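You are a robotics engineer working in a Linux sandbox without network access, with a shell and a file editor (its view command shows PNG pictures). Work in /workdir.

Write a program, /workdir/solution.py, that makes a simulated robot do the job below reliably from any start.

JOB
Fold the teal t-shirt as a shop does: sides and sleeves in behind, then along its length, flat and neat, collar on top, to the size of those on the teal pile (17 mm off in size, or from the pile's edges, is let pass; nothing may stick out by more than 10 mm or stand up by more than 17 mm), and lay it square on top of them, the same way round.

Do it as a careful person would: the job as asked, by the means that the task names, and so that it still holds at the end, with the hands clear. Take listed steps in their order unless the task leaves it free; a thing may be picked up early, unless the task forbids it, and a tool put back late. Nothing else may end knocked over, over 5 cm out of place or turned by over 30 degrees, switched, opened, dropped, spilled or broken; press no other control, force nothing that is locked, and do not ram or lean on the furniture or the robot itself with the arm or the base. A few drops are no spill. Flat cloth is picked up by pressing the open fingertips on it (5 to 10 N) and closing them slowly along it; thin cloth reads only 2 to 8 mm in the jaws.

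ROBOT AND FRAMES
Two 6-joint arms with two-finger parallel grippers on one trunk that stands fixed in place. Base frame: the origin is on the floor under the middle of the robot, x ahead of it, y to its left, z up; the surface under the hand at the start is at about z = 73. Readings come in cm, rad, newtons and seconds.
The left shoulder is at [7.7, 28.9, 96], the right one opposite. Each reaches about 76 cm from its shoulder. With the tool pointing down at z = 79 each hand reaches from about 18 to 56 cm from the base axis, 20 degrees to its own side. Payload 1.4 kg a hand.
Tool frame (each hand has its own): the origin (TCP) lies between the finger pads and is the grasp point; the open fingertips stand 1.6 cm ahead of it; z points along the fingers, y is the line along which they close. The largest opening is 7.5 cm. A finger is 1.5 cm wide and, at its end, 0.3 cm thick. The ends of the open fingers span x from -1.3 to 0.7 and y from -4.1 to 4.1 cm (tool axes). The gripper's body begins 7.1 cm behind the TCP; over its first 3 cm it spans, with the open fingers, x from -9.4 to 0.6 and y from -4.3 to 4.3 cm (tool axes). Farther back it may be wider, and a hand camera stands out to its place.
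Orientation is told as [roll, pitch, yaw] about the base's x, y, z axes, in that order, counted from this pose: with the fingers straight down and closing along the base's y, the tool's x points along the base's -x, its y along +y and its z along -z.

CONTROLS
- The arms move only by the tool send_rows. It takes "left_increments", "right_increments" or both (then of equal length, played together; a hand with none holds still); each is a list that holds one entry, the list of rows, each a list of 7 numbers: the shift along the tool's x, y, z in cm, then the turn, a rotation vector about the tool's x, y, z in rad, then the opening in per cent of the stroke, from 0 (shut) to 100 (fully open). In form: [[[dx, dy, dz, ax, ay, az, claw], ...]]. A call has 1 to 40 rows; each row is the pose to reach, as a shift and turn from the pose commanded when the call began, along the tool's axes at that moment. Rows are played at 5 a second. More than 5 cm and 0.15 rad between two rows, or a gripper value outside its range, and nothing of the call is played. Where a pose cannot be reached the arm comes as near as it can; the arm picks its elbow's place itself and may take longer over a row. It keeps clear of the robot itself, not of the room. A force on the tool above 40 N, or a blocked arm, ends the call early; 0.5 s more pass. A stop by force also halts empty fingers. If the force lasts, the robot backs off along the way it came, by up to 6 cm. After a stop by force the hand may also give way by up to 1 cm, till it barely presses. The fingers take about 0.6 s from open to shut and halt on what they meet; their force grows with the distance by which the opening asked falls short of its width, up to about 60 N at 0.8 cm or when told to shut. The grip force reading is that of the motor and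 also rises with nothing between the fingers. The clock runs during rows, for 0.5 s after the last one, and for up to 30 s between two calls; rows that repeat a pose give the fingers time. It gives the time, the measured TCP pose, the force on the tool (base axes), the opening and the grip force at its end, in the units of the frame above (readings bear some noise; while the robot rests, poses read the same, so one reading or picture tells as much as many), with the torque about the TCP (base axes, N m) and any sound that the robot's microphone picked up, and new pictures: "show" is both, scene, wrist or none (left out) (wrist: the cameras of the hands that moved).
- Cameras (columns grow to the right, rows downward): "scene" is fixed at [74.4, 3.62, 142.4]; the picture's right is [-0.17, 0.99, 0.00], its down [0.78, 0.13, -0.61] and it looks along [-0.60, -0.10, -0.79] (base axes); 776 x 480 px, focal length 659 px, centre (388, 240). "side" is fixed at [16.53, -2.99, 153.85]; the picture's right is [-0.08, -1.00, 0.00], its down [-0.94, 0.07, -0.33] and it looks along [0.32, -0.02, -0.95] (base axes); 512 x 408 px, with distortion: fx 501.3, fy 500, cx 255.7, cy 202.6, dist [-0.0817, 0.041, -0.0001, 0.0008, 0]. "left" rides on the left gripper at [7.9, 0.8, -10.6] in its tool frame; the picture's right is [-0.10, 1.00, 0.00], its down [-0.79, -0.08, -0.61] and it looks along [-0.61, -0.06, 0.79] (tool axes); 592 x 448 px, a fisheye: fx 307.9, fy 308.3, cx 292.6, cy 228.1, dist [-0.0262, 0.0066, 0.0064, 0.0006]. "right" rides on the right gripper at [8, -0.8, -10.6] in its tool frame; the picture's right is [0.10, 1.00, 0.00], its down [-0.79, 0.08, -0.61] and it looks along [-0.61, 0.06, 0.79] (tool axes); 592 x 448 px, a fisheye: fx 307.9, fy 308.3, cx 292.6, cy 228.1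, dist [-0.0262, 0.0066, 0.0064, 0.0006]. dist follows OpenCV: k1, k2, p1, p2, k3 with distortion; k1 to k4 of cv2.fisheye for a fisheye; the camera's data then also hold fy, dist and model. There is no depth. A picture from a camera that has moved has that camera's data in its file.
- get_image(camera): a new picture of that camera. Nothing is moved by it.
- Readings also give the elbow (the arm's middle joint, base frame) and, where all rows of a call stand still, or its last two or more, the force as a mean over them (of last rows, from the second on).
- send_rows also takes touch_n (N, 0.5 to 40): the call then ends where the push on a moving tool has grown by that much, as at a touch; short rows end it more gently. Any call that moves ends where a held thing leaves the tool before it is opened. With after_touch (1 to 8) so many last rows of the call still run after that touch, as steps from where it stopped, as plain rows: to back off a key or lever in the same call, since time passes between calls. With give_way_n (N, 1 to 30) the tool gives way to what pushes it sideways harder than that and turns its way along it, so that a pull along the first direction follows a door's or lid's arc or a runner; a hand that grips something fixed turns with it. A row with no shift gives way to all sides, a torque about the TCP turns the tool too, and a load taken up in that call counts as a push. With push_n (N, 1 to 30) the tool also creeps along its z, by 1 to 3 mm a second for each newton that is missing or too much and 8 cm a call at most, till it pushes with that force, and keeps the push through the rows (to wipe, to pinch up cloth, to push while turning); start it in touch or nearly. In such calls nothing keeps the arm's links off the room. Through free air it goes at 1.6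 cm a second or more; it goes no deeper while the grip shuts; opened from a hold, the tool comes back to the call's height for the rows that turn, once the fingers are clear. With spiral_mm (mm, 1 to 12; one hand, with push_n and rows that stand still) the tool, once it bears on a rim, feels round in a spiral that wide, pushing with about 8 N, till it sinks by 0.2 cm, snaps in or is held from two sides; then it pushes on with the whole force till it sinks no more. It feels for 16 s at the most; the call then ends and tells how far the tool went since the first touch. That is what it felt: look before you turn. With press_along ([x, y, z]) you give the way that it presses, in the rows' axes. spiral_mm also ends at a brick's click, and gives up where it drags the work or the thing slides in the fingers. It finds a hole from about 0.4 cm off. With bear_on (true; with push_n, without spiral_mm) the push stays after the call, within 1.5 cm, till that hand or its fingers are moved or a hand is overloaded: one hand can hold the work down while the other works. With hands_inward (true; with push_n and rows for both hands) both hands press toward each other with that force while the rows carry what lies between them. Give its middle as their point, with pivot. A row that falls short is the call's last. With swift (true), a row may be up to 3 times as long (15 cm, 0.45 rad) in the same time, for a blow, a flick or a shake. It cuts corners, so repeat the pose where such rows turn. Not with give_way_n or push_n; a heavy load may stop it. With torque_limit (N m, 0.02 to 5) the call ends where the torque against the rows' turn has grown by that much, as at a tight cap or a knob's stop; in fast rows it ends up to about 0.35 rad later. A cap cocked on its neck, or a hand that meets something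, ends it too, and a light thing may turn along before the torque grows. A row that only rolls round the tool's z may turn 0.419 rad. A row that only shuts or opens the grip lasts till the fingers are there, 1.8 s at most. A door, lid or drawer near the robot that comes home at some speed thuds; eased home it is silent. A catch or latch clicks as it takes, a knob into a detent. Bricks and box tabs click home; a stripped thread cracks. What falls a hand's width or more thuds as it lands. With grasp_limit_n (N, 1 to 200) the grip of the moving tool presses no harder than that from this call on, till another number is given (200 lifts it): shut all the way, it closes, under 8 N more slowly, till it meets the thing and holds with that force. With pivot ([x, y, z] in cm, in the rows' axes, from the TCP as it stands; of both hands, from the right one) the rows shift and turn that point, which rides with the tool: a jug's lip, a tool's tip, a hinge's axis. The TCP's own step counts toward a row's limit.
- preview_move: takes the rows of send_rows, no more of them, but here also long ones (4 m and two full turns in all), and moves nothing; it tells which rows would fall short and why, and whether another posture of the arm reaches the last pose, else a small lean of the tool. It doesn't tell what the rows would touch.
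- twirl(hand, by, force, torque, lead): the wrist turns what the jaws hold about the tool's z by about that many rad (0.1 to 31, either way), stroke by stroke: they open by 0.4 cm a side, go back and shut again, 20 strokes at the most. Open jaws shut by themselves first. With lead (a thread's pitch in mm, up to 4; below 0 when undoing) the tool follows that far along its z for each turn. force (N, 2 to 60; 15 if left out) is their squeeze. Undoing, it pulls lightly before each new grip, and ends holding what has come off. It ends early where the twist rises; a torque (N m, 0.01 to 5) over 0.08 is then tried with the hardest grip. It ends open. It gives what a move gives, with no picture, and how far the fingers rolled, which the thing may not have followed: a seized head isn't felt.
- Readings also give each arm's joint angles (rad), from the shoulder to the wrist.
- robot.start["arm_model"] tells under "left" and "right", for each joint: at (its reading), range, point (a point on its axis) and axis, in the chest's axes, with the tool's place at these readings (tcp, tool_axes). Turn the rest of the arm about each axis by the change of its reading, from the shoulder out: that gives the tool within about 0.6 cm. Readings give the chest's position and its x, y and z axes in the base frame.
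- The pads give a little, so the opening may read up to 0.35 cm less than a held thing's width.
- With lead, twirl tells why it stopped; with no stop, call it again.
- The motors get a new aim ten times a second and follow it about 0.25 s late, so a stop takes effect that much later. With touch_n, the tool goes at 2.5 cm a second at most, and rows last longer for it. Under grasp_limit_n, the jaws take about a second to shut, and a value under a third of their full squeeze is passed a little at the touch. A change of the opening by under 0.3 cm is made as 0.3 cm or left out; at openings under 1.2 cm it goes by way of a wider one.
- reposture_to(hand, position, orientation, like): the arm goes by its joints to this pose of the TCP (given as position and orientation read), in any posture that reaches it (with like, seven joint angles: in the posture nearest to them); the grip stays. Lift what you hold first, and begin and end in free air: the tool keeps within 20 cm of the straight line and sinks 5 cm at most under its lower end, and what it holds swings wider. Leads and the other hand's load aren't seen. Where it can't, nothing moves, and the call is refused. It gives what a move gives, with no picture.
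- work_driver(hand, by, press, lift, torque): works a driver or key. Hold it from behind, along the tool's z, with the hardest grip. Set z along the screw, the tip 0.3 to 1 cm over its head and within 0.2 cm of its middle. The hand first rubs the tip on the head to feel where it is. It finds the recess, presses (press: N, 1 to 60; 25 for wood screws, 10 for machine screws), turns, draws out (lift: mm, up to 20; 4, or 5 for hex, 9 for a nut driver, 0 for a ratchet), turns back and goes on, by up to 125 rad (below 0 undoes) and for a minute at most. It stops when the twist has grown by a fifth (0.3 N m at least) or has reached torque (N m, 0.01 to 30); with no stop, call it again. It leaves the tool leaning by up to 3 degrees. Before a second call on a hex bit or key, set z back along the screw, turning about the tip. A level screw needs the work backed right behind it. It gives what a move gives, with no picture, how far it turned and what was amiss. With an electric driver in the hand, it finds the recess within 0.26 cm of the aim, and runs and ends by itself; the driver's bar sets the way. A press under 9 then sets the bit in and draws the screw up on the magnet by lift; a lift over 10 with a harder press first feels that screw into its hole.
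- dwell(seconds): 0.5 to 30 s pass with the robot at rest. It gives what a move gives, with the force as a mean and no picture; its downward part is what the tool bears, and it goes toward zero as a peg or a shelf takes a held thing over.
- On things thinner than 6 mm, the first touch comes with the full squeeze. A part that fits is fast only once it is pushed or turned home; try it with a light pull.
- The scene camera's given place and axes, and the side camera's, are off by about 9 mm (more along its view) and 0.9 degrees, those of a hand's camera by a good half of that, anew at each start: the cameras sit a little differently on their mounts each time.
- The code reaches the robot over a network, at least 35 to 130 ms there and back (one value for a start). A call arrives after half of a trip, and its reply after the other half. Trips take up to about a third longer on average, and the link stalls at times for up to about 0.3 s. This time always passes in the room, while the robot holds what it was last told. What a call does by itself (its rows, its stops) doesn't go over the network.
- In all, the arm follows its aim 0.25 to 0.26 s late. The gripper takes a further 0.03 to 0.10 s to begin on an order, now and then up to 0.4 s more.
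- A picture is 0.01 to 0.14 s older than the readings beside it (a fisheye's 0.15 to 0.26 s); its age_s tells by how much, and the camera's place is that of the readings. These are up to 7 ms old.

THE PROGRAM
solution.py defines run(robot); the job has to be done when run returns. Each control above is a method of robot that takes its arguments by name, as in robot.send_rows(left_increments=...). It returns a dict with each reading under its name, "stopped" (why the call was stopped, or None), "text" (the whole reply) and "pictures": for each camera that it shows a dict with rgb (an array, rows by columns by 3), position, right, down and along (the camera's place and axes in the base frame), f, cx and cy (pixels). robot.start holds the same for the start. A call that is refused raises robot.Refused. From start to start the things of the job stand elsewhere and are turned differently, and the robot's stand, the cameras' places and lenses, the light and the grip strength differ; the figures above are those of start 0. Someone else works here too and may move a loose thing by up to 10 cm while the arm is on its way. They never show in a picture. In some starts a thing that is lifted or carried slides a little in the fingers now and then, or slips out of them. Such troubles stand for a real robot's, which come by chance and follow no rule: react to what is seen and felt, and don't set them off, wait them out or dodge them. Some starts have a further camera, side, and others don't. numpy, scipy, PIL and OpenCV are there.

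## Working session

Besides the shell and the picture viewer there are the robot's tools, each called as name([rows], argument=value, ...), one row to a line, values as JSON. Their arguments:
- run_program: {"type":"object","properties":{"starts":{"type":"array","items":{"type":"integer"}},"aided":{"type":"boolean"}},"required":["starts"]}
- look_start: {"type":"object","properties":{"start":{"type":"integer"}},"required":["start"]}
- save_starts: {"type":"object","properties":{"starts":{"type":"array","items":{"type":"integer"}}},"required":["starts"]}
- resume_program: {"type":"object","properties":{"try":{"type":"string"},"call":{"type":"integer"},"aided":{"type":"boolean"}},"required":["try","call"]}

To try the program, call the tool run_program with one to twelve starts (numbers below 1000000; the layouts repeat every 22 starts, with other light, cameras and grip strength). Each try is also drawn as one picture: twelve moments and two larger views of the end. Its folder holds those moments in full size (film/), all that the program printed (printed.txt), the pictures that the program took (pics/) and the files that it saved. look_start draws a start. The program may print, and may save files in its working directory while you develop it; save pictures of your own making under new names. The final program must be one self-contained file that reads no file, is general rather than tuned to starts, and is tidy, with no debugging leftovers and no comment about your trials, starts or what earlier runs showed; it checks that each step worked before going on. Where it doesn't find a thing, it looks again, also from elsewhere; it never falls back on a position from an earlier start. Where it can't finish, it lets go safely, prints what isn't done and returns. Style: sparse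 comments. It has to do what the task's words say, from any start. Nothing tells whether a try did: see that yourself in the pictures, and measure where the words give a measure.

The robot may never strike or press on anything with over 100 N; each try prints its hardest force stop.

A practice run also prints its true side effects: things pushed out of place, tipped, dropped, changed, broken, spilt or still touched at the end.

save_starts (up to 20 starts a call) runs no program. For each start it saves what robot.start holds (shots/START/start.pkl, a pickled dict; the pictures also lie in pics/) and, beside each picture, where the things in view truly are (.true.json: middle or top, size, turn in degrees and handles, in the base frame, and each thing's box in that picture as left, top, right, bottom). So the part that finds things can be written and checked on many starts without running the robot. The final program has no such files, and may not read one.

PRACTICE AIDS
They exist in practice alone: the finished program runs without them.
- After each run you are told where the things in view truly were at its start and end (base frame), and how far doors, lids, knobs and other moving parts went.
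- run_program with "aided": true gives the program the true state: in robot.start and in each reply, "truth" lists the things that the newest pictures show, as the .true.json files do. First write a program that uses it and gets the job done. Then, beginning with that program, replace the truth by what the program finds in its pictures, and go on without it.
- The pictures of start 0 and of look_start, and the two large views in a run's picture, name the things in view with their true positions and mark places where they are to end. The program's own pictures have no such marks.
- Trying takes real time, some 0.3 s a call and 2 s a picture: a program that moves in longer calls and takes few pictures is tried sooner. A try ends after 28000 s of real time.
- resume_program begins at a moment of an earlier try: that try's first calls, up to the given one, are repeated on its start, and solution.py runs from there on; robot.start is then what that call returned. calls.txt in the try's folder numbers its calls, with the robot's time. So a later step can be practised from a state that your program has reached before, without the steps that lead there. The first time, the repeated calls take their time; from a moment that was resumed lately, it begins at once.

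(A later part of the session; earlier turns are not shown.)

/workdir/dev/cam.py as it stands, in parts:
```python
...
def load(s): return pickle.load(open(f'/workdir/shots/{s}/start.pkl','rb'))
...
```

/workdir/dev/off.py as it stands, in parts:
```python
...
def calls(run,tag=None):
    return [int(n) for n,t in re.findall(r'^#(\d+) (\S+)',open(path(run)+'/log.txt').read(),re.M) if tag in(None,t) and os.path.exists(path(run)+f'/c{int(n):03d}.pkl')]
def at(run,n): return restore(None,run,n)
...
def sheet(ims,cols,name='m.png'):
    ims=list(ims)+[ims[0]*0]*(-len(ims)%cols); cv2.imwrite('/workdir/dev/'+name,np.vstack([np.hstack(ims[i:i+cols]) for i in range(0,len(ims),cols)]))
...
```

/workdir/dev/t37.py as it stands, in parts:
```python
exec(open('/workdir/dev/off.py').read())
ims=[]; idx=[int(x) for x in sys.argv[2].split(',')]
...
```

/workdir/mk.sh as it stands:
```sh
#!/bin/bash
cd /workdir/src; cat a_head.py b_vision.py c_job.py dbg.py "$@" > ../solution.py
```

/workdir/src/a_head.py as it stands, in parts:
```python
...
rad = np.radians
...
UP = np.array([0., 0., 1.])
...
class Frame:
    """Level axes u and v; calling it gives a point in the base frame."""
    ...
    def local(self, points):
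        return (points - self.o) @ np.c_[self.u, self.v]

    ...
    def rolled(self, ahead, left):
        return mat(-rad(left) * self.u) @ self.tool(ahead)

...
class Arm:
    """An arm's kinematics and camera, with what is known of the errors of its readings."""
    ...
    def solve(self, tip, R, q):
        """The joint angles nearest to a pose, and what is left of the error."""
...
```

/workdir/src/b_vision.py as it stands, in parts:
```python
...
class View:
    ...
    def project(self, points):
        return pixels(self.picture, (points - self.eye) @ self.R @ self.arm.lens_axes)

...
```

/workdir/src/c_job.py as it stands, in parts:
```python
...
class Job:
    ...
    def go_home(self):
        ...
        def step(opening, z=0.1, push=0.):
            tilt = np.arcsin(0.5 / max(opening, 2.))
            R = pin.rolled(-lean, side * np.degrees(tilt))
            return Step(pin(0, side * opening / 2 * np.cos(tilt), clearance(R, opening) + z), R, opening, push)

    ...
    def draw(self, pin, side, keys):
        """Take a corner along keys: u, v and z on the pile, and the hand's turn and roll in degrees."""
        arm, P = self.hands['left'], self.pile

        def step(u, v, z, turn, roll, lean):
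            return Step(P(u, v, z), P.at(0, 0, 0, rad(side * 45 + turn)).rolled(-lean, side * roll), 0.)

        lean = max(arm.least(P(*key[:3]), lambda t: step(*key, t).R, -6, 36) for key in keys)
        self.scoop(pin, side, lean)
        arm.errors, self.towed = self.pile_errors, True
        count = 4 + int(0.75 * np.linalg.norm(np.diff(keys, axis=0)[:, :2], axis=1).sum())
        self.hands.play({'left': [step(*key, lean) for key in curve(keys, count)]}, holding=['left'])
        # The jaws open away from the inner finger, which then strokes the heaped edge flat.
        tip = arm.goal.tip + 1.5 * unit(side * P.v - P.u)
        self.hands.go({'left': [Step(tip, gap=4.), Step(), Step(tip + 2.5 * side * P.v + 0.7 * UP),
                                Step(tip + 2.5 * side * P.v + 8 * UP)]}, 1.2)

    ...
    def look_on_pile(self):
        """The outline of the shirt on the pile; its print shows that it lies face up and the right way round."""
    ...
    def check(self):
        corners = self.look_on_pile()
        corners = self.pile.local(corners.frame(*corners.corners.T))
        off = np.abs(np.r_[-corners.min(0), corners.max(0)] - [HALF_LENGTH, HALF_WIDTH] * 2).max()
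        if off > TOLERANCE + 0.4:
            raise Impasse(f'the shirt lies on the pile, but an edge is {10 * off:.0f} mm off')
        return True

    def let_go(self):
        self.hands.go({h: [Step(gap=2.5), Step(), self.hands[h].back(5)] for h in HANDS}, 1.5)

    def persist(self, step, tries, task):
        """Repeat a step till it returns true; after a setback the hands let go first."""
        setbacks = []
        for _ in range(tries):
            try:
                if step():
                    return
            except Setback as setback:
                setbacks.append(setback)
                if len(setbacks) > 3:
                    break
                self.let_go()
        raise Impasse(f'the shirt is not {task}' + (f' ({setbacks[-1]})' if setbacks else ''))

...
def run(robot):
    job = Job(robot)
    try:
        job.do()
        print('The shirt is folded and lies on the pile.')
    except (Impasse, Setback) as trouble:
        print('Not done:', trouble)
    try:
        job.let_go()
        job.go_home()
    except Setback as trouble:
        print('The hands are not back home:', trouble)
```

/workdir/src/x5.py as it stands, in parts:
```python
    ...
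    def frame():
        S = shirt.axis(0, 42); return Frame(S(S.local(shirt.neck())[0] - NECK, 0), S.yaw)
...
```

```bash
cd /workdir; cat dev/col.py; grep -n -e 'BOX' -e '^C' dev/g1.py; grep -B1 -A1 -e '^#5[3-9]' -e '^#60' /tmp/mock/x_start19/log.txt | cut -c1-150; python3 dev/pp.py 3 600 034_129,034_207 tow:2/lr,hover:5/l
```

```text
import sys,re; sys.path.insert(0,'/workdir/dev')
from lib2 import *
from cam import load
ARM={h:Arm(h,load(9)) for h in HANDS}
def frames(A,q):
    R=np.eye(3); t=np.zeros(3); out=[]
    for i in range(6):
        Q=mat(A.ax[i]*(q[i]-A.at[i])); t=t+R@(A.pt[i]-Q@A.pt[i]); R=R@Q; T=np.eye(4); T[:3,:3]=R; T[:3,3]=t; out.append(T)
    return np.array(out)
CAN={}
for h,A in ARM.items():
    q,_=A.ik(np.array([45,A.base[1],73.]),tool(0)); M=np.eye(4); M[1,3]=A.base[1]; M[1,1]=1 if h=='left' else -1
    CAN[h]=np.linalg.inv(frames(A,q))@M
def links(h,q): return frames(ARM[h],q)@CAN[h]
LINK=np.array([1,2,2,3,3,4,5,5,5,5])
C0=np.array([[8,0,96,28.7,0,112.4,5],[28.7,0,112.4,33,0,116,4.5],[33,0,116,49.75,0,98.6,4.5],[55,0,91.2,58,0,91.2,4],[50,0,98.6,56,0,97,4],[49.75,0,92,49.75,0,87,4],[50,-4,82.5,50,4,82.5,4.5],[37,0.8,85.2,36,0.8,86,3.5],[45,0,74.5,48,0,80,2],[38,0,86,46,0,85,2.5]],float)
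def segs(L,C):
    T=L[...,LINK,:3,:]; return (T@np.c_[C[:,:3],np.ones(len(C))][...,None])[...,0],(T@np.c_[C[:,3:6],np.ones(len(C))][...,None])[...,0]
def gap(La,Lb,C,full=False):
    a,b=segs(La,C); c,d=segs(Lb,C); a,b=a[...,:,None,:],b[...,:,None,:]; c,d=c[...,None,:,:],d[...,None,:,:]
    u,v,w=b-a,d-c,a-c; dot=lambda x,y:(x*y).sum(-1); A,B,E,Cc,F=dot(u,u),dot(u,v),dot(v,v),dot(u,w),dot(v,w)
    s=np.clip((B*F-Cc*E)/(A*E-B*B+1e-6),0,1); t=np.clip((B*s+F)/(E+1e-9),0,1); s=np.clip((B*t-Cc)/(A+1e-9),0,1)
    D=np.linalg.norm(w+s[...,None]*u-t[...,None]*v,axis=-1)-C[:,6][:,None]-C[:,6][None]
    return D if full else D.min((-1,-2))
def stand(L,C,box):
    a,b=segs(L,C); P=a[...,None,:]+(b-a)[...,None,:]*np.linspace(0,1,4)[:,None]; dx,dz=P[...,0]-box[0],P[...,2]-box[1]
    D=np.hypot(np.maximum(dx,0),np.maximum(dz,0))+np.minimum(np.maximum(dx,dz),0)-C[:,6][:,None]
    return D[...,3:,:].min((-1,-2))
if __name__=='__main__':
    import collections
    B={'arm':[],'body':[]}; FREE=[]; cnt=collections.Counter()
    for s in (9,31,53,8):
        for d in pickle.load(open(f'runs/008_start{s}/D.pkl','rb')):
            m=sorted((int(a),w) for a,w in re.findall(r'\(row (\d+): ([^;]*);',d['text']))
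            L=lambda i:[links(h,ARM[h].ik(*d['P'][h][i],ARM[h].at)[0]) for h in HANDS]
            cnt[d['k'],m[0][1] if m else 'free',bool(m and m[0][0]>4)]+=1
            if not m: FREE.append(L(-1)); continue
            i,w=m[0]
            if i>4 and 'other arm' in w: B['arm'].append((L(i-2),L(i-1)))
            if i>3 and 'body' in w: B['body'].append((L(i-2),L(i-1),s))
    print(cnt); X=np.array(B['arm']); FREE=np.array(FREE); Y=np.array([x[:2] for x in B['body']])
    def res(x):
        C=x[:-2].reshape(-1,7); g=gap(X[:,:,0],X[:,:,1],C); k=np.minimum(stand(Y[:,:,0],C,x[-2:]),stand(Y[:,:,1],C,x[-2:]))
        return np.r_[g.mean(1),k.mean(1),np.minimum(0,gap(FREE[:,0],FREE[:,1],C)),0.25*(C-C0).ravel(),0.3*(x[-2:]-[15,85])]
    x=np.r_[C0.ravel(),15,85]; print(res(x)[:len(X)].mean(),res(x)[:len(X)].std())
    x=least_squares(res,x,loss='soft_l1',f_scale=0.5,max_nfev=40).x; r=res(x)
    print(x[:-2].reshape(-1,7),x[-2:]); print(len(X),np.percentile(r[:len(X)],[1,10,50,90,99]),len(Y),np.percentile(r[len(X):len(X)+len(Y)],[1,10,50,90,99]))
    np.save('dev/caps.npy',x)
    D=gap(X[:,1,0],X[:,1,1],x[:-2].reshape(-1,7),True).reshape(len(X),-1).argmin(1); print(collections.Counter(tuple(sorted(divmod(int(k),10))) for k in D))
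4:x=np.load('/workdir/dev/caps.npy'); C=x[:-2].reshape(-1,7); BOX=x[-2:]
5:C[6]=[51,-5,82,51,5,82,3]; C[8]=[45,0,74,48,0,80,1.5]; C[9]=[38,0,86,46,0,85,1.2]; C[7,6]=1.2
27:            L=post('right',S(2.5,14.5,0),S.tool(8,0)); out+=' pinch '+('far' if L is None else f'{gap(Ls[0][0],L,C):.1f}/{stand(L,C,BOX):.1f}')
33:                        if L is not None and stand(L,C,BOX)>1: best=max(best,(round(float(gap(l[0],L,C)),1),f,r))
gap 51.4 at 0/6 stand 15.7 swift elbow 53
#53 scoop t=129.0 real=5  
    l [46.72 39.34 77.32] err [0.01 0.01 0.01] [ 0. -0.  0.] F [-0.6, 0.2, -1.0] w 5.0 g 0.0
gap 51.7 at 0/11 stand 15.7 elbow 71
#54 scoop t=131.8 real=5  
    l [46.36 39.33 73.1 ] err [-0.35 -0.01 -0.31] [ 0.2  0.6 -0. ] F [-0.6, 0.2, -1.0] w 5.0 g 0.0
gap 51.7 at 1/6 stand 15.7 elbow 74
#55 scoop t=133.6 real=5  
    l [46.91 38.81 73.1 ] err [-0.77  0.44 -0.32] [ 1.7  1.6 -0.3] F [-0.6, 0.2, -1.0] w 2.3 g 0.0
gap 51.7 at 3/6 stand 15.7 elbow 75
#56 scoop t=135.4 real=5  
    l [47.39 38.55 73.1 ] err [-0.74  0.62 -0.2 ] [ 2.   1.3 -0.5] F [-0.6, 0.2, -1.0] w 0.3 g 0.0
gap 51.7 at 1/2 stand 15.7 elbow 74
#57 scoop t=136.4 real=5  
    l [48.09 38.03 74.9 ] err [-0.04  0.11 -0.01] [ 0.1 -0.1 -0.1] F [-0.6, 0.2, -1.0] w 0.3 g 0.0
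gap 51.8 at 0/16 stand 15.7 elbow 54
#58 draw t=140.2 real=5  
    l [39.03 54.16 83.18] err [ 0.01 -0.    0.02] [ 0. -0.  0.] F [-0.6, 0.2, -1.0] w 0.3 g 0.0
gap 52.4 at 0/16 stand -0.3 elbow 58
#59 draw t=144.0 real=5  
    l [21.58 51.1  78.9 ] err [0.01 0.   0.  ] [ 0. -0.  0.] F [-0.6, 0.2, -1.0] w 0.3 g 0.0
gap 52.7 at 0/14 stand -1.4 elbow 105
#60 draw t=147.4 real=5  
    l [18.83 53.6  86.9 ] err [0. 0. 0.] [ 0. -0.  0.] F [-0.6, 0.2, -1.0] w 4.0 g 0.0
```

View /workdir/runs/034_start129/film/10_168s.png

```text
The path /workdir/runs/034_start129/film/10_168s.png does not exist. Please provide a valid path.
```

View /workdir/runs/034_start129/film.png

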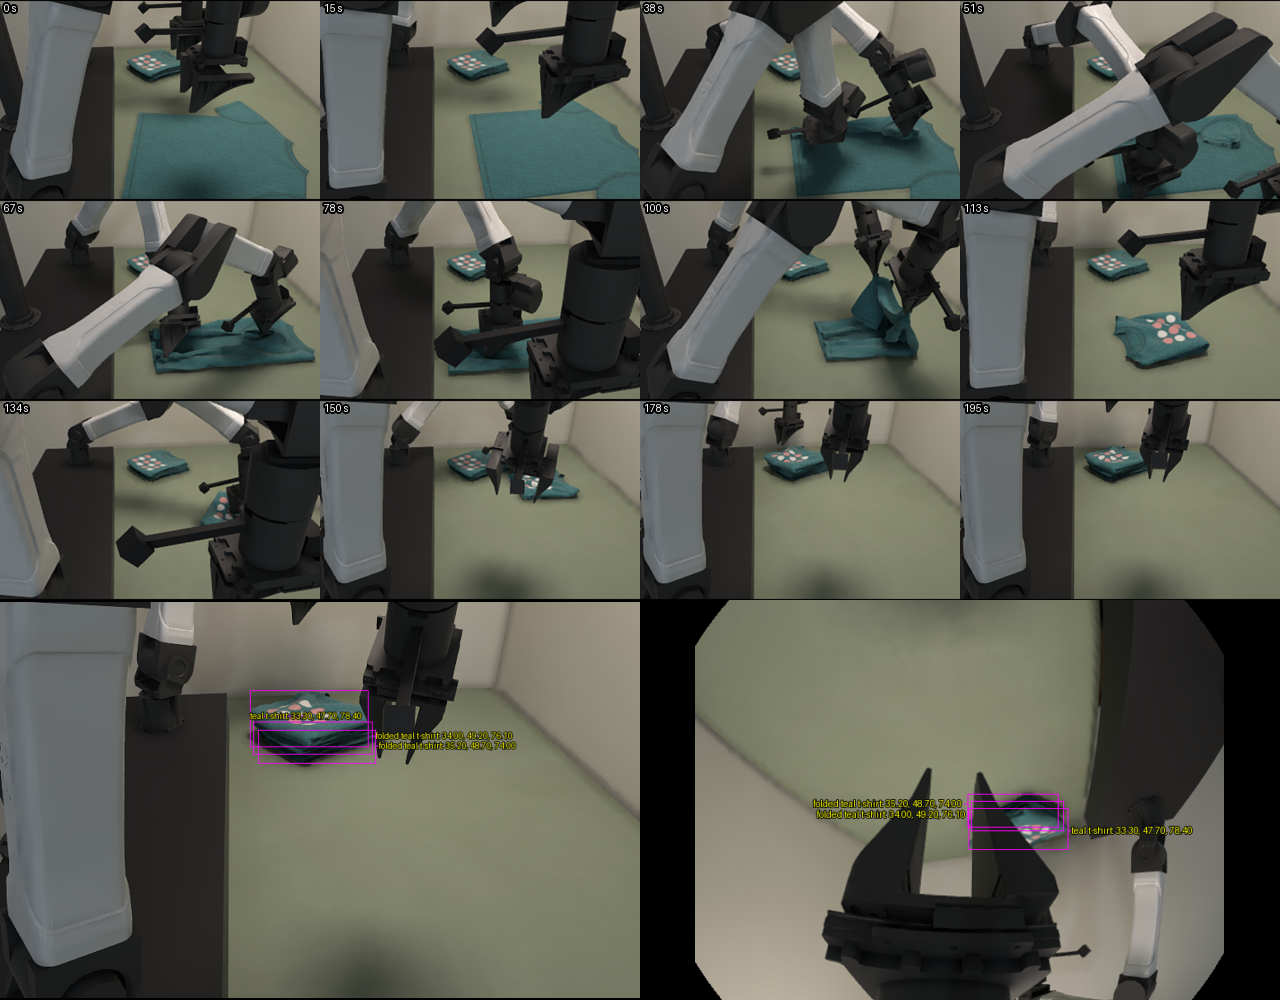

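```bash
cd /workdir; cat > dev/t38.py <<'E'
exec(open('/workdir/dev/off.py').read())
ims=[]
for run,tag,i in (('034_129','tow',2),('034_207','tow',2),('034_25','tow',2),('034_207','tow',1)):
    n=calls(run,tag)[i]; J=at(run,n)
    for v in J.views:
        im=np.clip(v.picture['rgb'][...,::-1]*1.6,0,255).astype(np.uint8).copy()
        for y in range(20,60,5):
            for z,c in ((73,(0,0,255)),(85.9,(0,255,255))):
                p=v.project(np.array([16.2,y,z])).astype(int); cv2.circle(im,tuple(p),2,c,-1); cv2.putText(im,str(y),tuple(p),0,0.35,c,1)
        ims.append(im)
sheet(ims[:6],3)
E
python3 dev/t38.py
```

```text
(no output)
```

View /workdir/dev/m.png

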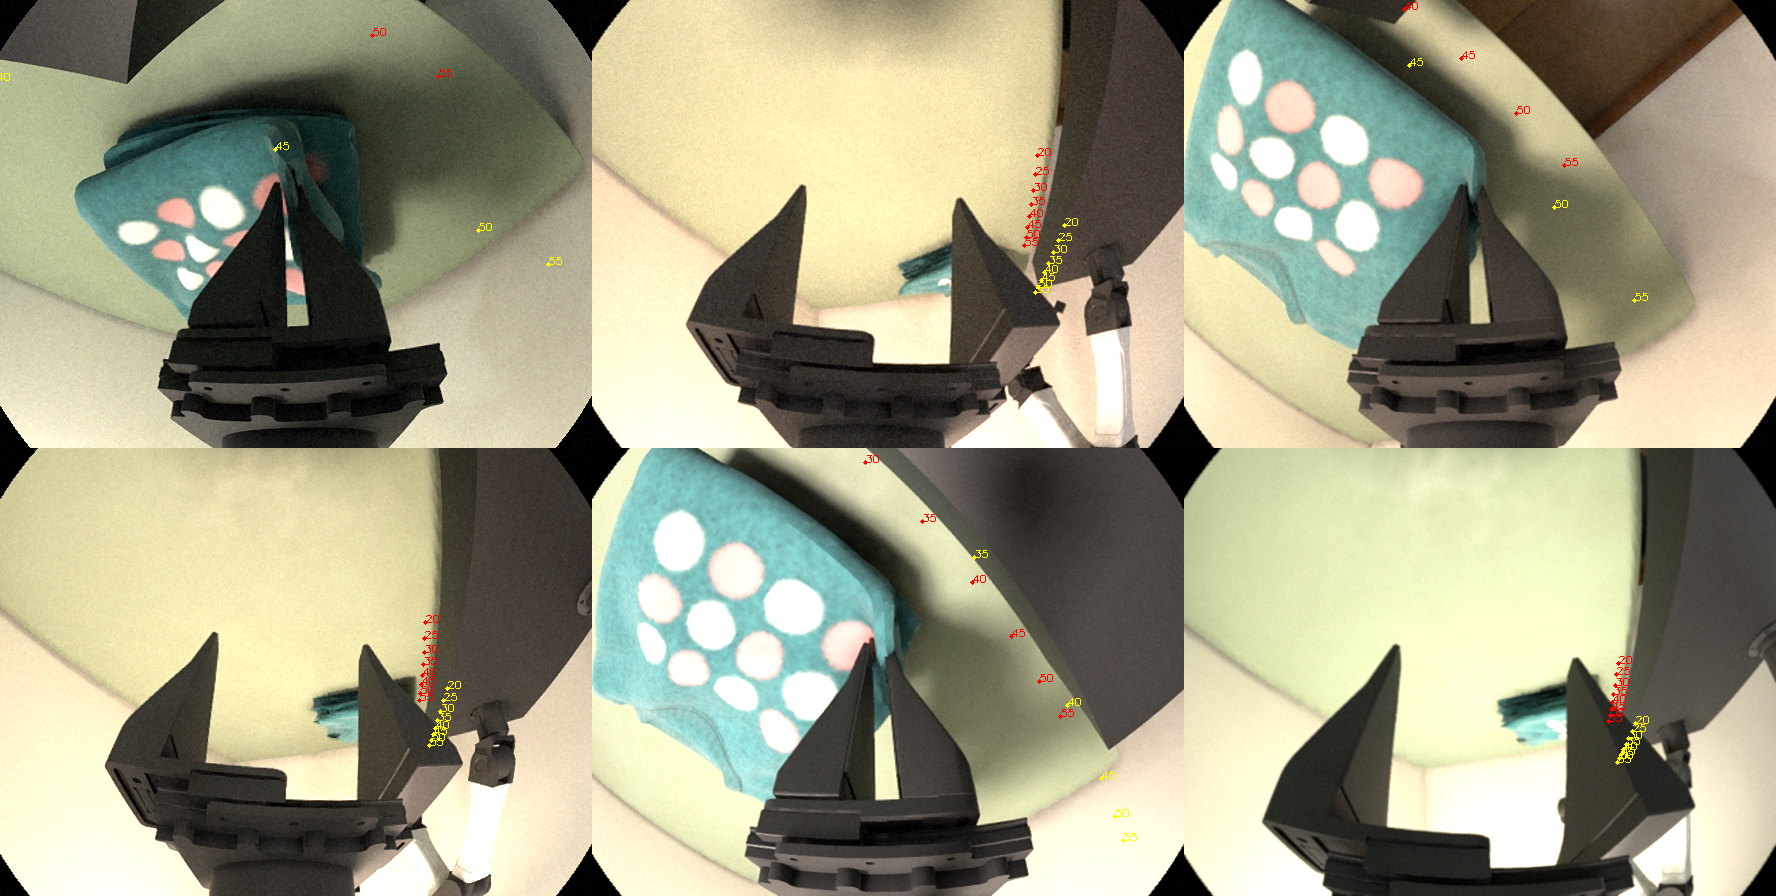

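```bash
cd /workdir; python3 - <<'E'
p='/workdir/dev/col.py'; s=open(p).read()
s=s.replace("D=np.hypot(np.maximum(dx,0),np.maximum(dz,0))+","D=np.hypot(np.hypot(np.maximum(dx,0),np.maximum(dz,0)),np.maximum(np.abs(P[...,1])-43.5,0))+(np.abs(P[...,1])<43.5)*")
open(p,'w').write(s)
E
grep -B2 -A1 -e '^#6[1-8]' /tmp/mock/x_start10/log.txt | cut -c1-130 | grep -v '^--'; cat > /tmp/r.py <<'E'
exec(open('/workdir/dev/off.py').read())
from cam import load
A=Arm('left',load(10)); print(np.degrees(A.low),np.degrees(A.high)); P=Frame((40.6,59.8,77.2),rad(2))
for lean in (-6,0,9,18,36):
  for roll in (14,0):
    q,e=A.solve(P(-8,-8,2.5),P.at(0,0,0,rad(-45)).rolled(-lean,-roll),A.at); print(lean,roll,np.degrees(q).round(),round(e,2))
E
python3 /tmp/r.py
```

```text
    l [29.48 71.02 86.9 ] err [ 0.02  0.02 -0.  ] [ 0.3 -0.3 -0. ] F [-0.5, -0.5, 0.9] w 4.0 g 0.0
gap 52.5 at 6/11 stand 11.8 elbow 66
#61 hover t=150.8 real=5  
    l [31.43 59.43 97.16] err [-0.05 -0.06  0.21] [ 0.4 -0.4 -0. ] F [-0.5, -0.5, 0.9] w 0.3 g 0.0
TUG 1 [[-8.6, 5.3], [-8.9, 6.5], [-9.1, 7.6]]
gap 52.5 at 0/7 stand 9.7 swift elbow 41
#62 scoop t=152.8 real=5  
    l [30.29 66.1  81.14] err [-0.04 -0.02 -0.35] [-0.1  0.1 -0. ] F [-0.5, -0.5, 0.9] w 5.0 g 0.0
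gap 52.7 at 0/10 stand 6.3 elbow 52
#63 scoop t=155.4 real=5  
    l [30.29 66.09 75.57] err [-0.04 -0.03 -2.01] [-0.2  0.2  0. ] F [-0.5, -0.5, 0.9] w 5.0 g 0.0
gap 52.7 at 1/6 stand 6.0 elbow 53
#64 scoop t=157.2 real=5  
    l [31.1  65.4  75.52] err [-0.24  0.2  -2.08] [ 0.5  0.7 -0.5] F [-0.5, -0.5, 0.9] w 2.3 g 0.0
gap 52.7 at 3/6 stand 5.8 elbow 52
#65 scoop t=159.0 real=5  
    l [31.38 65.01 75.29] err [-0.44  0.23 -2.18] [ 0.4  1.  -0.7] F [-0.5, -0.5, 0.9] w 0.3 g 0.0
gap 52.7 at 1/2 stand 8.7 elbow 51
#66 scoop t=160.0 real=5  
    l [31.78 64.89 79.04] err [-0.04  0.11 -0.04] [ 0.3 -0.3 -0.2] F [-0.5, -0.5, 0.9] w 0.3 g 0.0
gap 52.7 at 4/5 stand 9.8 elbow 45
#67 draw t=161.6 real=5  
    l [31.46 67.41 79.08] err [0.23 0.29 0.18] [ 0.7 -0.6  0. ] F [-0.5, -0.5, 0.9] w 0.3 g 0.0
lean 20
gap 52.7 at 0/14 stand 8.7 elbow 24
#68 draw t=165.0 real=6  
    l [30.72 71.7  87.18] err [0.68 1.06 0.28] [ 8.  -4.2  4.3] F [-0.5, -0.5, 0.9] w 4.0 g 0.0
[-148.  -88.    2.  -88.    2. -118.] [173. 118. 175.  88. 178. 118.]
-6 14 [-26.  21. 124.  24. 101. -69.] 0.0
-6 0 [-28.  30. 107.  44.  96. -71.] 0.0
0 14 [-29.  19. 126.  22.  94. -72.] 0.0
0 0 [-31.  28. 109.  43.  90. -74.] 0.0
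9 14 [-34.  16. 129.  20.  84. -77.] 0.0
9 0 [-36.  26. 111.  41.  81. -79.] 0.0
18 14 [-40.  15. 130.  19.  74. -82.] 0.0
18 0 [-41.  25. 113.  40.  72. -83.] 0.0
36 14 [-51.  18. 129.  22.  53. -94.] 0.0
36 0 [-50.  27. 113.  42.  54. -94.] 0.0
```

```bash
cd /workdir; python3 - <<'E'
p='/workdir/src/c_job.py'; s=open(p).read()
s=s.replace("lambda t: step(*key, t).R, -6, 36) for key in keys)","lambda t: step(*key, t).R, -6, 36, 3) for key in keys)").replace("2.5 * side * P.v + 8 * UP","2.5 * side * P.v + 6 * UP")
s=s.replace('''                setbacks.append(setback)
                if len(setbacks) > 3:
                    break
                self.let_go()
''','''                setbacks.append(setback)
                self.let_go()
                if len(setbacks) > 3:
                    break
''').replace('''        job.let_go()
        job.go_home()''','''        job.go_home()''')
s=s.replace('''        corners = self.look_on_pile()
        corners = self.pile.local(corners.frame(*corners.corners.T))
''','''        packet = self.look_on_pile()
        corners = self.pile.local(packet.frame(*packet.corners.T))
''')
open(p,'w').write(s)
E
./mk.sh x11.py; (python3 dev/mock2.py q 1 2 3 4 6 7 9 10 > /tmp/m1.txt 2>&1 & python3 dev/mock2.py q 11 12 13 14 16 17 18 19 20 > /tmp/m2.txt 2>&1; wait); cat /tmp/m1.txt /tmp/m2.txt | grep -v -e ^PLACED -e ^TUG -e ^WAY -e ^GRIP -e 'The shirt is' -e ' pinch' -e fold_length -e fold_side | cut -c1-150; grep -h ^WAY /tmp/mock/x_start{11,2}/log.txt
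```

```text
== 1 #93 go_home t=216.6
#50 survey t=121.6 gap 51.6 at 2/3 stand 15.7 elbow 43 lean 7
== 2 #93 go_home t=216.2
== 3 #92 go_home t=214.6
== 4 #97 go_home t=229.4
== 6 #93 go_home t=214.6
#50 survey t=119.6 gap 51.7 at 2/3 stand 15.7 elbow 45 lean 7
== 7 #93 go_home t=213.2
#45 slide t=108.4 gap 33.1 at 0/14 stand 15.7 elbow 23
== 9 #93 go_home t=216.6
== 10 #93 go_home t=218.8
#68 draw t=164.4 gap 52.7 at 0/12 stand 15.7 elbow 26
#76 draw t=181.0 gap 52.7 at 0/12 stand 15.7 elbow 26
#84 draw t=197.6 gap 52.7 at 0/12 stand 15.7 elbow 26
#85 pat t=199.4 gap 52.2 at 5/6 stand 15.7 elbow 31
== 11 #93 go_home t=217.0
== 12 #93 go_home t=216.8
== 13 #93 go_home t=215.4
#45 slide t=110.8 gap 34.8 at 0/16 stand 15.7 elbow 23
#46 slide t=112.2 gap 44.3 at 3/4 stand 15.7 elbow 26
== 14 #92 go_home t=215.0
== 16 #92 go_home t=213.4
== 17 #93 go_home t=218.8
#43 slide t=104.0 gap 13.8 at 11/17 stand 12.6 elbow 29
#44 slide t=108.0 gap 17.8 at 0/17 stand 15.7 elbow 31
== 18 #93 go_home t=216.2
#43 slide t=102.8 gap 14.2 at 11/16 stand 12.6 elbow 30
#50 survey t=120.0 gap 51.7 at 1/2 stand 15.7 swift elbow 41 lean 6
#68 draw t=162.2 gap 52.3 at 0/12 stand 15.7 elbow 30
#76 draw t=178.8 gap 52.3 at 0/12 stand 15.7 elbow 30
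#84 draw t=195.4 gap 52.3 at 0/12 stand 15.7 elbow 30
== 19 #93 go_home t=217.4
== 20 #93 go_home t=215.4
WAY 1 [[1.4, -17.4], [9.2, -9.0], [7.2, 3.6], [1.0, 8.3], [-6.2, 8.3], [-9.7, 8.0]]
WAY 1 [[6.4, -17.4], [8.5, -9.0], [6.5, 2.8], [0.6, 7.5], [-6.2, 8.1], [-9.7, 8.0]]
```

run_program(starts=[45,2,72,73,76,79,124,126,128,20,77,100], aided=true)

```text
start 45: the program ran to its end; ended at 20 s after 10 calls; force stops 0; side effects: none; picture: runs/035_start45/film.png
truly, at the start (base frame, cm): teal t-shirt middle [52.8, -10.3, 73.2], its own corners (two of the hem, then the upper outer ends) [[25.7, -19.2, 73.2], [35.7, 12.6, 73.2], [71.3, 10.3, 73.3], [56.1, -37.8, 73.3]], the middle of its top edge [72.1, -16.4, 73.2], 100% lying open; folded teal t-shirt middle [47.7, 38.8, 76.1], turned -85.0 degrees; folded teal t-shirt middle [49.0, 38.4, 74.0], turned -88.0 degrees
truly, at the end (base frame, cm): teal t-shirt middle [52.8, -10.3, 73.2], its own corners (two of the hem, then the upper outer ends) [[25.7, -19.2, 73.2], [35.7, 12.6, 73.2], [71.3, 10.3, 73.3], [56.1, -37.8, 73.3]], the middle of its top edge [72.1, -16.4, 73.2], 100% lying open; folded teal t-shirt middle [47.7, 38.8, 76.1], turned -85.0 degrees; folded teal t-shirt middle [49.0, 38.4, 74.0], turned -88.0 degrees
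Not done: the shirt is not folded (the shirt does not lie flat and neat)

start 2: the program ran to its end; ended at 209 s after 78 calls; force stops 0; side effects: none; picture: runs/035_start2/film.png
truly, at the start (base frame, cm): teal t-shirt middle [49.4, -9.8, 73.2], its own corners (two of the hem, then the upper outer ends) [[32.5, -32.8, 73.2], [22.2, -1.2, 73.2], [52.4, 17.7, 73.3], [68.1, -30.2, 73.3]], the middle of its top edge [68.7, -3.5, 73.2], 100% lying open; folded teal t-shirt middle [35.9, 41.8, 76.1], turned -90.0 degrees; folded teal t-shirt middle [37.0, 40.9, 74.0], turned -92.0 degrees
truly, at the end (base frame, cm): teal t-shirt middle [34.2, 42.6, 78.3], its own corners (two of the hem, then the upper outer ends) [[41.9, 45.4, 78.1], [42.0, 39.9, 78.2], [37.1, 38.8, 78.1], [32.9, 49.1, 78.3]], the middle of its top edge [45.9, 45.3, 77.3], 31% lying open; folded teal t-shirt middle [35.8, 41.9, 76.1], turned -89.0 degrees; folded teal t-shirt middle [37.0, 40.9, 74.0], turned -92.0 degrees
Not done: the shirt lies on the pile, but an edge is 28 mm off

start 72: the program ran to its end; ended at 204 s after 80 calls; force stops 0; side effects: none; picture: runs/035_start72/film.png
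truly, at the start (base frame, cm): teal t-shirt middle [50.6, 0.9, 73.2], its own corners (two of the hem, then the upper outer ends) [[25.8, -13.2, 73.2], [29.3, 19.9, 73.2], [64.7, 24.8, 73.3], [59.4, -25.4, 73.3]], the middle of its top edge [70.8, -1.2, 73.2], 100% lying open; folded teal t-shirt middle [46.9, 41.3, 76.1], turned -78.0 degrees; folded teal t-shirt middle [48.3, 41.4, 74.0], turned -80.0 degrees
truly, at the end (base frame, cm): teal t-shirt middle [45.5, 42.6, 78.3], its own corners (two of the hem, then the upper outer ends) [[53.6, 46.0, 78.4], [55.3, 42.9, 78.1], [46.9, 48.4, 79.0], [44.0, 42.8, 77.8]], the middle of its top edge [56.5, 46.3, 77.3], 28% lying open; folded teal t-shirt middle [46.6, 41.5, 76.1], turned -75.0 degrees; folded teal t-shirt middle [48.2, 41.4, 74.0], turned -80.0 degrees
Not done: the shirt lies on the pile, but an edge is 23 mm off

start 73: the program ran to its end; ended at 213 s after 78 calls; force stops 0; side effects: none; picture: runs/035_start73/film.png
truly, at the start (base frame, cm): teal t-shirt middle [55.1, 2.7, 73.2], its own corners (two of the hem, then the upper outer ends) [[32.5, -14.7, 73.2], [31.4, 18.6, 73.2], [65.8, 28.3, 73.3], [67.4, -22.1, 73.3]], the middle of its top edge [75.4, 3.4, 73.2], 100% lying open; folded teal t-shirt middle [48.6, 40.3, 76.1], turned -72.0 degrees; folded teal t-shirt middle [49.9, 40.2, 74.0], turned -75.0 degrees
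truly, at the end (base frame, cm): teal t-shirt middle [46.4, 40.4, 78.2], its own corners (two of the hem, then the upper outer ends) [[52.3, 45.9, 78.0], [55.8, 39.4, 78.1], [50.5, 35.6, 78.1], [46.7, 42.2, 77.6]], the middle of its top edge [57.4, 45.3, 77.3], 31% lying open; folded teal t-shirt middle [48.5, 40.3, 76.1], turned -72.0 degrees; folded teal t-shirt middle [49.9, 40.2, 74.0], turned -75.0 degrees
Not done: the shirt lies on the pile, but an edge is 30 mm off

start 76: the program ran to its end; ended at 241 s after 84 calls; force stops 0; side effects: none; picture: runs/035_start76/film.png
truly, at the start (base frame, cm): teal t-shirt middle [42.4, 9.3, 73.2], its own corners (two of the hem, then the upper outer ends) [[16.7, -3.1, 73.2], [22.5, 29.7, 73.2], [58.1, 32.2, 73.3], [49.4, -17.5, 73.3]], the middle of its top edge [62.4, 5.8, 73.2], 100% lying open; folded teal t-shirt middle [40.6, 59.8, 76.1], turned -88.0 degrees; folded teal t-shirt middle [41.7, 59.1, 74.0], turned -91.0 degrees
truly, at the end (base frame, cm): teal t-shirt middle [39.9, 60.1, 78.4], its own corners (two of the hem, then the upper outer ends) [[47.7, 63.4, 78.1], [48.2, 58.3, 78.2], [41.2, 57.2, 78.3], [39.0, 62.1, 77.8]], the middle of its top edge [51.7, 61.5, 77.3], 29% lying open
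Not done: the shirt lies on the pile, but an edge is 21 mm off

start 79: the program ran to its end; ended at 204 s after 70 calls; force stops 0; side effects: none; picture: runs/035_start79/film.png
truly, at the start (base frame, cm): teal t-shirt middle [46.5, 0.6, 73.2], its own corners (two of the hem, then the upper outer ends) [[25.5, -18.7, 73.2], [21.5, 14.4, 73.2], [54.9, 27.0, 73.3], [60.9, -23.1, 73.3]], the middle of its top edge [66.6, 3.0, 73.2], 100% lying open; folded teal t-shirt middle [44.0, 42.0, 76.1], turned -63.0 degrees; folded teal t-shirt middle [45.2, 41.4, 74.0], turned -65.0 degrees
truly, at the end (base frame, cm): teal t-shirt middle [42.8, 43.2, 78.2], its own corners (two of the hem, then the upper outer ends) [[47.3, 50.8, 78.5], [52.3, 44.4, 78.0], [45.8, 42.5, 77.6], [42.3, 45.6, 77.6]], the middle of its top edge [51.2, 51.1, 77.3], 31% lying open; folded teal t-shirt middle [43.6, 42.1, 76.1], turned -60.0 degrees; folded teal t-shirt middle [45.2, 41.4, 74.0], turned -65.0 degrees
Not done: the shirt lies on the pile, but an edge is 40 mm off

start 124: the program ran to its end; ended at 210 s after 76 calls; force stops 0; side effects: none; picture: runs/035_start124/film.png
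truly, at the start (base frame, cm): teal t-shirt middle [50.4, -9.3, 73.2], its own corners (two of the hem, then the upper outer ends) [[32.5, -31.5, 73.2], [23.6, 0.6, 73.2], [54.8, 18.0, 73.3], [68.1, -30.6, 73.3]], the middle of its top edge [69.9, -4.0, 73.2], 100% lying open; folded teal t-shirt middle [46.2, 39.7, 76.1], turned -97.0 degrees; folded teal t-shirt middle [47.1, 38.2, 74.0], turned -99.0 degrees
truly, at the end (base frame, cm): teal t-shirt middle [44.6, 41.6, 78.3], its own corners (two of the hem, then the upper outer ends) [[52.3, 43.9, 78.1], [52.1, 39.7, 78.0], [47.1, 40.6, 77.6], [41.0, 43.6, 77.9]], the middle of its top edge [57.1, 42.4, 77.3], 29% lying open; folded teal t-shirt middle [46.2, 39.8, 76.1], turned -96.0 degrees; folded teal t-shirt middle [47.1, 38.3, 74.0], turned -99.0 degrees
Not done: the shirt lies on the pile, but an edge is 34 mm off

start 126: the program ran to its end; ended at 208 s after 78 calls; force stops 0; side effects: none; picture: runs/035_start126/film.png
truly, at the start (base frame, cm): teal t-shirt middle [44.4, -4.5, 73.2], its own corners (two of the hem, then the upper outer ends) [[22.0, -22.1, 73.2], [20.6, 11.2, 73.2], [54.8, 21.2, 73.3], [56.9, -29.2, 73.3]], the middle of its top edge [64.7, -3.6, 73.2], 100% lying open; folded teal t-shirt middle [34.5, 35.8, 76.1], turned -90.0 degrees; folded teal t-shirt middle [35.6, 34.9, 74.0], turned -93.0 degrees
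truly, at the end (base frame, cm): teal t-shirt middle [32.6, 36.5, 78.3], its own corners (two of the hem, then the upper outer ends) [[40.3, 37.7, 78.1], [41.2, 35.0, 78.0], [34.0, 34.6, 77.7], [31.3, 40.4, 78.1]], the middle of its top edge [44.4, 37.7, 77.3], 30% lying open; folded teal t-shirt middle [34.5, 35.9, 76.1], turned -90.0 degrees; folded teal t-shirt middle [35.6, 34.9, 74.0], turned -93.0 degrees
The shirt is folded and lies on the pile.

start 128: the program ran to its end; ended at 25 s after 9 calls; force stops 0; side effects: child tee is still touched; picture: runs/035_start128/film.png
truly, at the start (base frame, cm): teal t-shirt middle [42.9, 5.2, 73.2], its own corners (two of the hem, then the upper outer ends) [[17.8, -8.3, 73.2], [22.1, 24.7, 73.2], [57.5, 28.8, 73.3], [51.0, -21.3, 73.3]], the middle of its top edge [63.0, 2.6, 73.2], 100% lying open; folded teal t-shirt middle [43.5, 47.5, 76.1], turned -119.0 degrees; folded teal t-shirt middle [43.8, 46.8, 74.0], turned -122.0 degrees
truly, at the end (base frame, cm): teal t-shirt middle [48.7, 1.7, 73.3], its own corners (two of the hem, then the upper outer ends) [[26.1, -15.1, 73.2], [27.4, 17.7, 73.6], [57.5, 25.7, 73.7], [61.2, -23.1, 73.2]], the middle of its top edge [68.1, 2.7, 73.2], 100% lying open; folded teal t-shirt middle [43.8, 46.8, 74.0], turned -122.0 degrees; folded teal t-shirt middle [43.5, 47.5, 76.1], turned -119.0 degrees
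Not done: a pose was out of reach
The hands are not back home: a pose was out of reach

start 20: the program ran to its end; ended at 196 s after 71 calls; force stops 0; side effects: none; picture: runs/035_start20/film.png
truly, at the start (base frame, cm): teal t-shirt middle [51.7, -2.0, 73.2], its own corners (two of the hem, then the upper outer ends) [[30.6, -21.2, 73.2], [26.8, 11.9, 73.2], [60.3, 24.3, 73.3], [65.9, -25.8, 73.3]], the middle of its top edge [71.9, 0.2, 73.2], 100% lying open; folded teal t-shirt middle [37.5, 42.2, 76.1], turned -71.0 degrees; folded teal t-shirt middle [38.8, 42.1, 74.0], turned -73.0 degrees
truly, at the end (base frame, cm): teal t-shirt middle [35.4, 42.2, 78.4], its own corners (two of the hem, then the upper outer ends) [[42.1, 47.4, 78.1], [44.6, 41.9, 77.8], [37.5, 41.5, 77.6], [30.8, 44.4, 78.1]], the middle of its top edge [46.5, 47.3, 77.3], 30% lying open; folded teal t-shirt middle [37.5, 42.2, 76.1], turned -71.0 degrees; folded teal t-shirt middle [38.8, 42.1, 74.0], turned -73.0 degrees
Not done: the shirt lies on the pile, but an edge is 22 mm off

start 77: the program ran to its end; ended at 196 s after 72 calls; force stops 0; side effects: none; picture: runs/035_start77/film.png
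truly, at the start (base frame, cm): teal t-shirt middle [51.4, -2.6, 73.2], its own corners (two of the hem, then the upper outer ends) [[30.0, -21.4, 73.2], [26.8, 11.7, 73.2], [60.4, 23.6, 73.3], [65.3, -26.7, 73.3]], the middle of its top edge [71.6, -0.7, 73.2], 100% lying open
truly, at the end (base frame, cm): teal t-shirt middle [52.6, 47.9, 78.2], its own corners (two of the hem, then the upper outer ends) [[60.0, 54.5, 78.1], [61.4, 47.9, 78.1], [56.1, 48.4, 77.6], [53.3, 52.6, 78.3]], the middle of its top edge [63.0, 52.4, 77.1], 31% lying open; folded teal t-shirt middle [52.5, 47.3, 76.1], turned -69.0 degrees; folded teal t-shirt middle [54.4, 46.8, 74.0], turned -77.0 degrees
Not done: the shirt lies on the pile, but an edge is 44 mm off

start 100: the program ran to its end; ended at 196 s after 70 calls; force stops 0; side effects: none; picture: runs/035_start100/film.png
truly, at the start (base frame, cm): teal t-shirt middle [53.3, 9.3, 73.2], its own corners (two of the hem, then the upper outer ends) [[29.0, -5.6, 73.2], [31.5, 27.6, 73.2], [66.7, 33.6, 73.3], [62.9, -16.8, 73.3]], the middle of its top edge [73.5, 7.7, 73.2], 100% lying open; folded teal t-shirt middle [50.8, 46.6, 76.1], turned -71.0 degrees; folded teal t-shirt middle [52.1, 46.5, 74.0], turned -73.0 degrees
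truly, at the end (base frame, cm): teal t-shirt middle [48.4, 47.3, 78.3], its own corners (two of the hem, then the upper outer ends) [[54.8, 52.0, 78.1], [56.5, 47.5, 77.9], [50.6, 48.4, 78.2], [48.4, 49.3, 77.9]], the middle of its top edge [59.4, 52.8, 77.3], 31% lying open; folded teal t-shirt middle [50.7, 46.7, 76.1], turned -71.0 degrees; folded teal t-shirt middle [52.1, 46.5, 74.0], turned -73.0 degrees
Not done: the shirt lies on the pile, but an edge is 26 mm off
```

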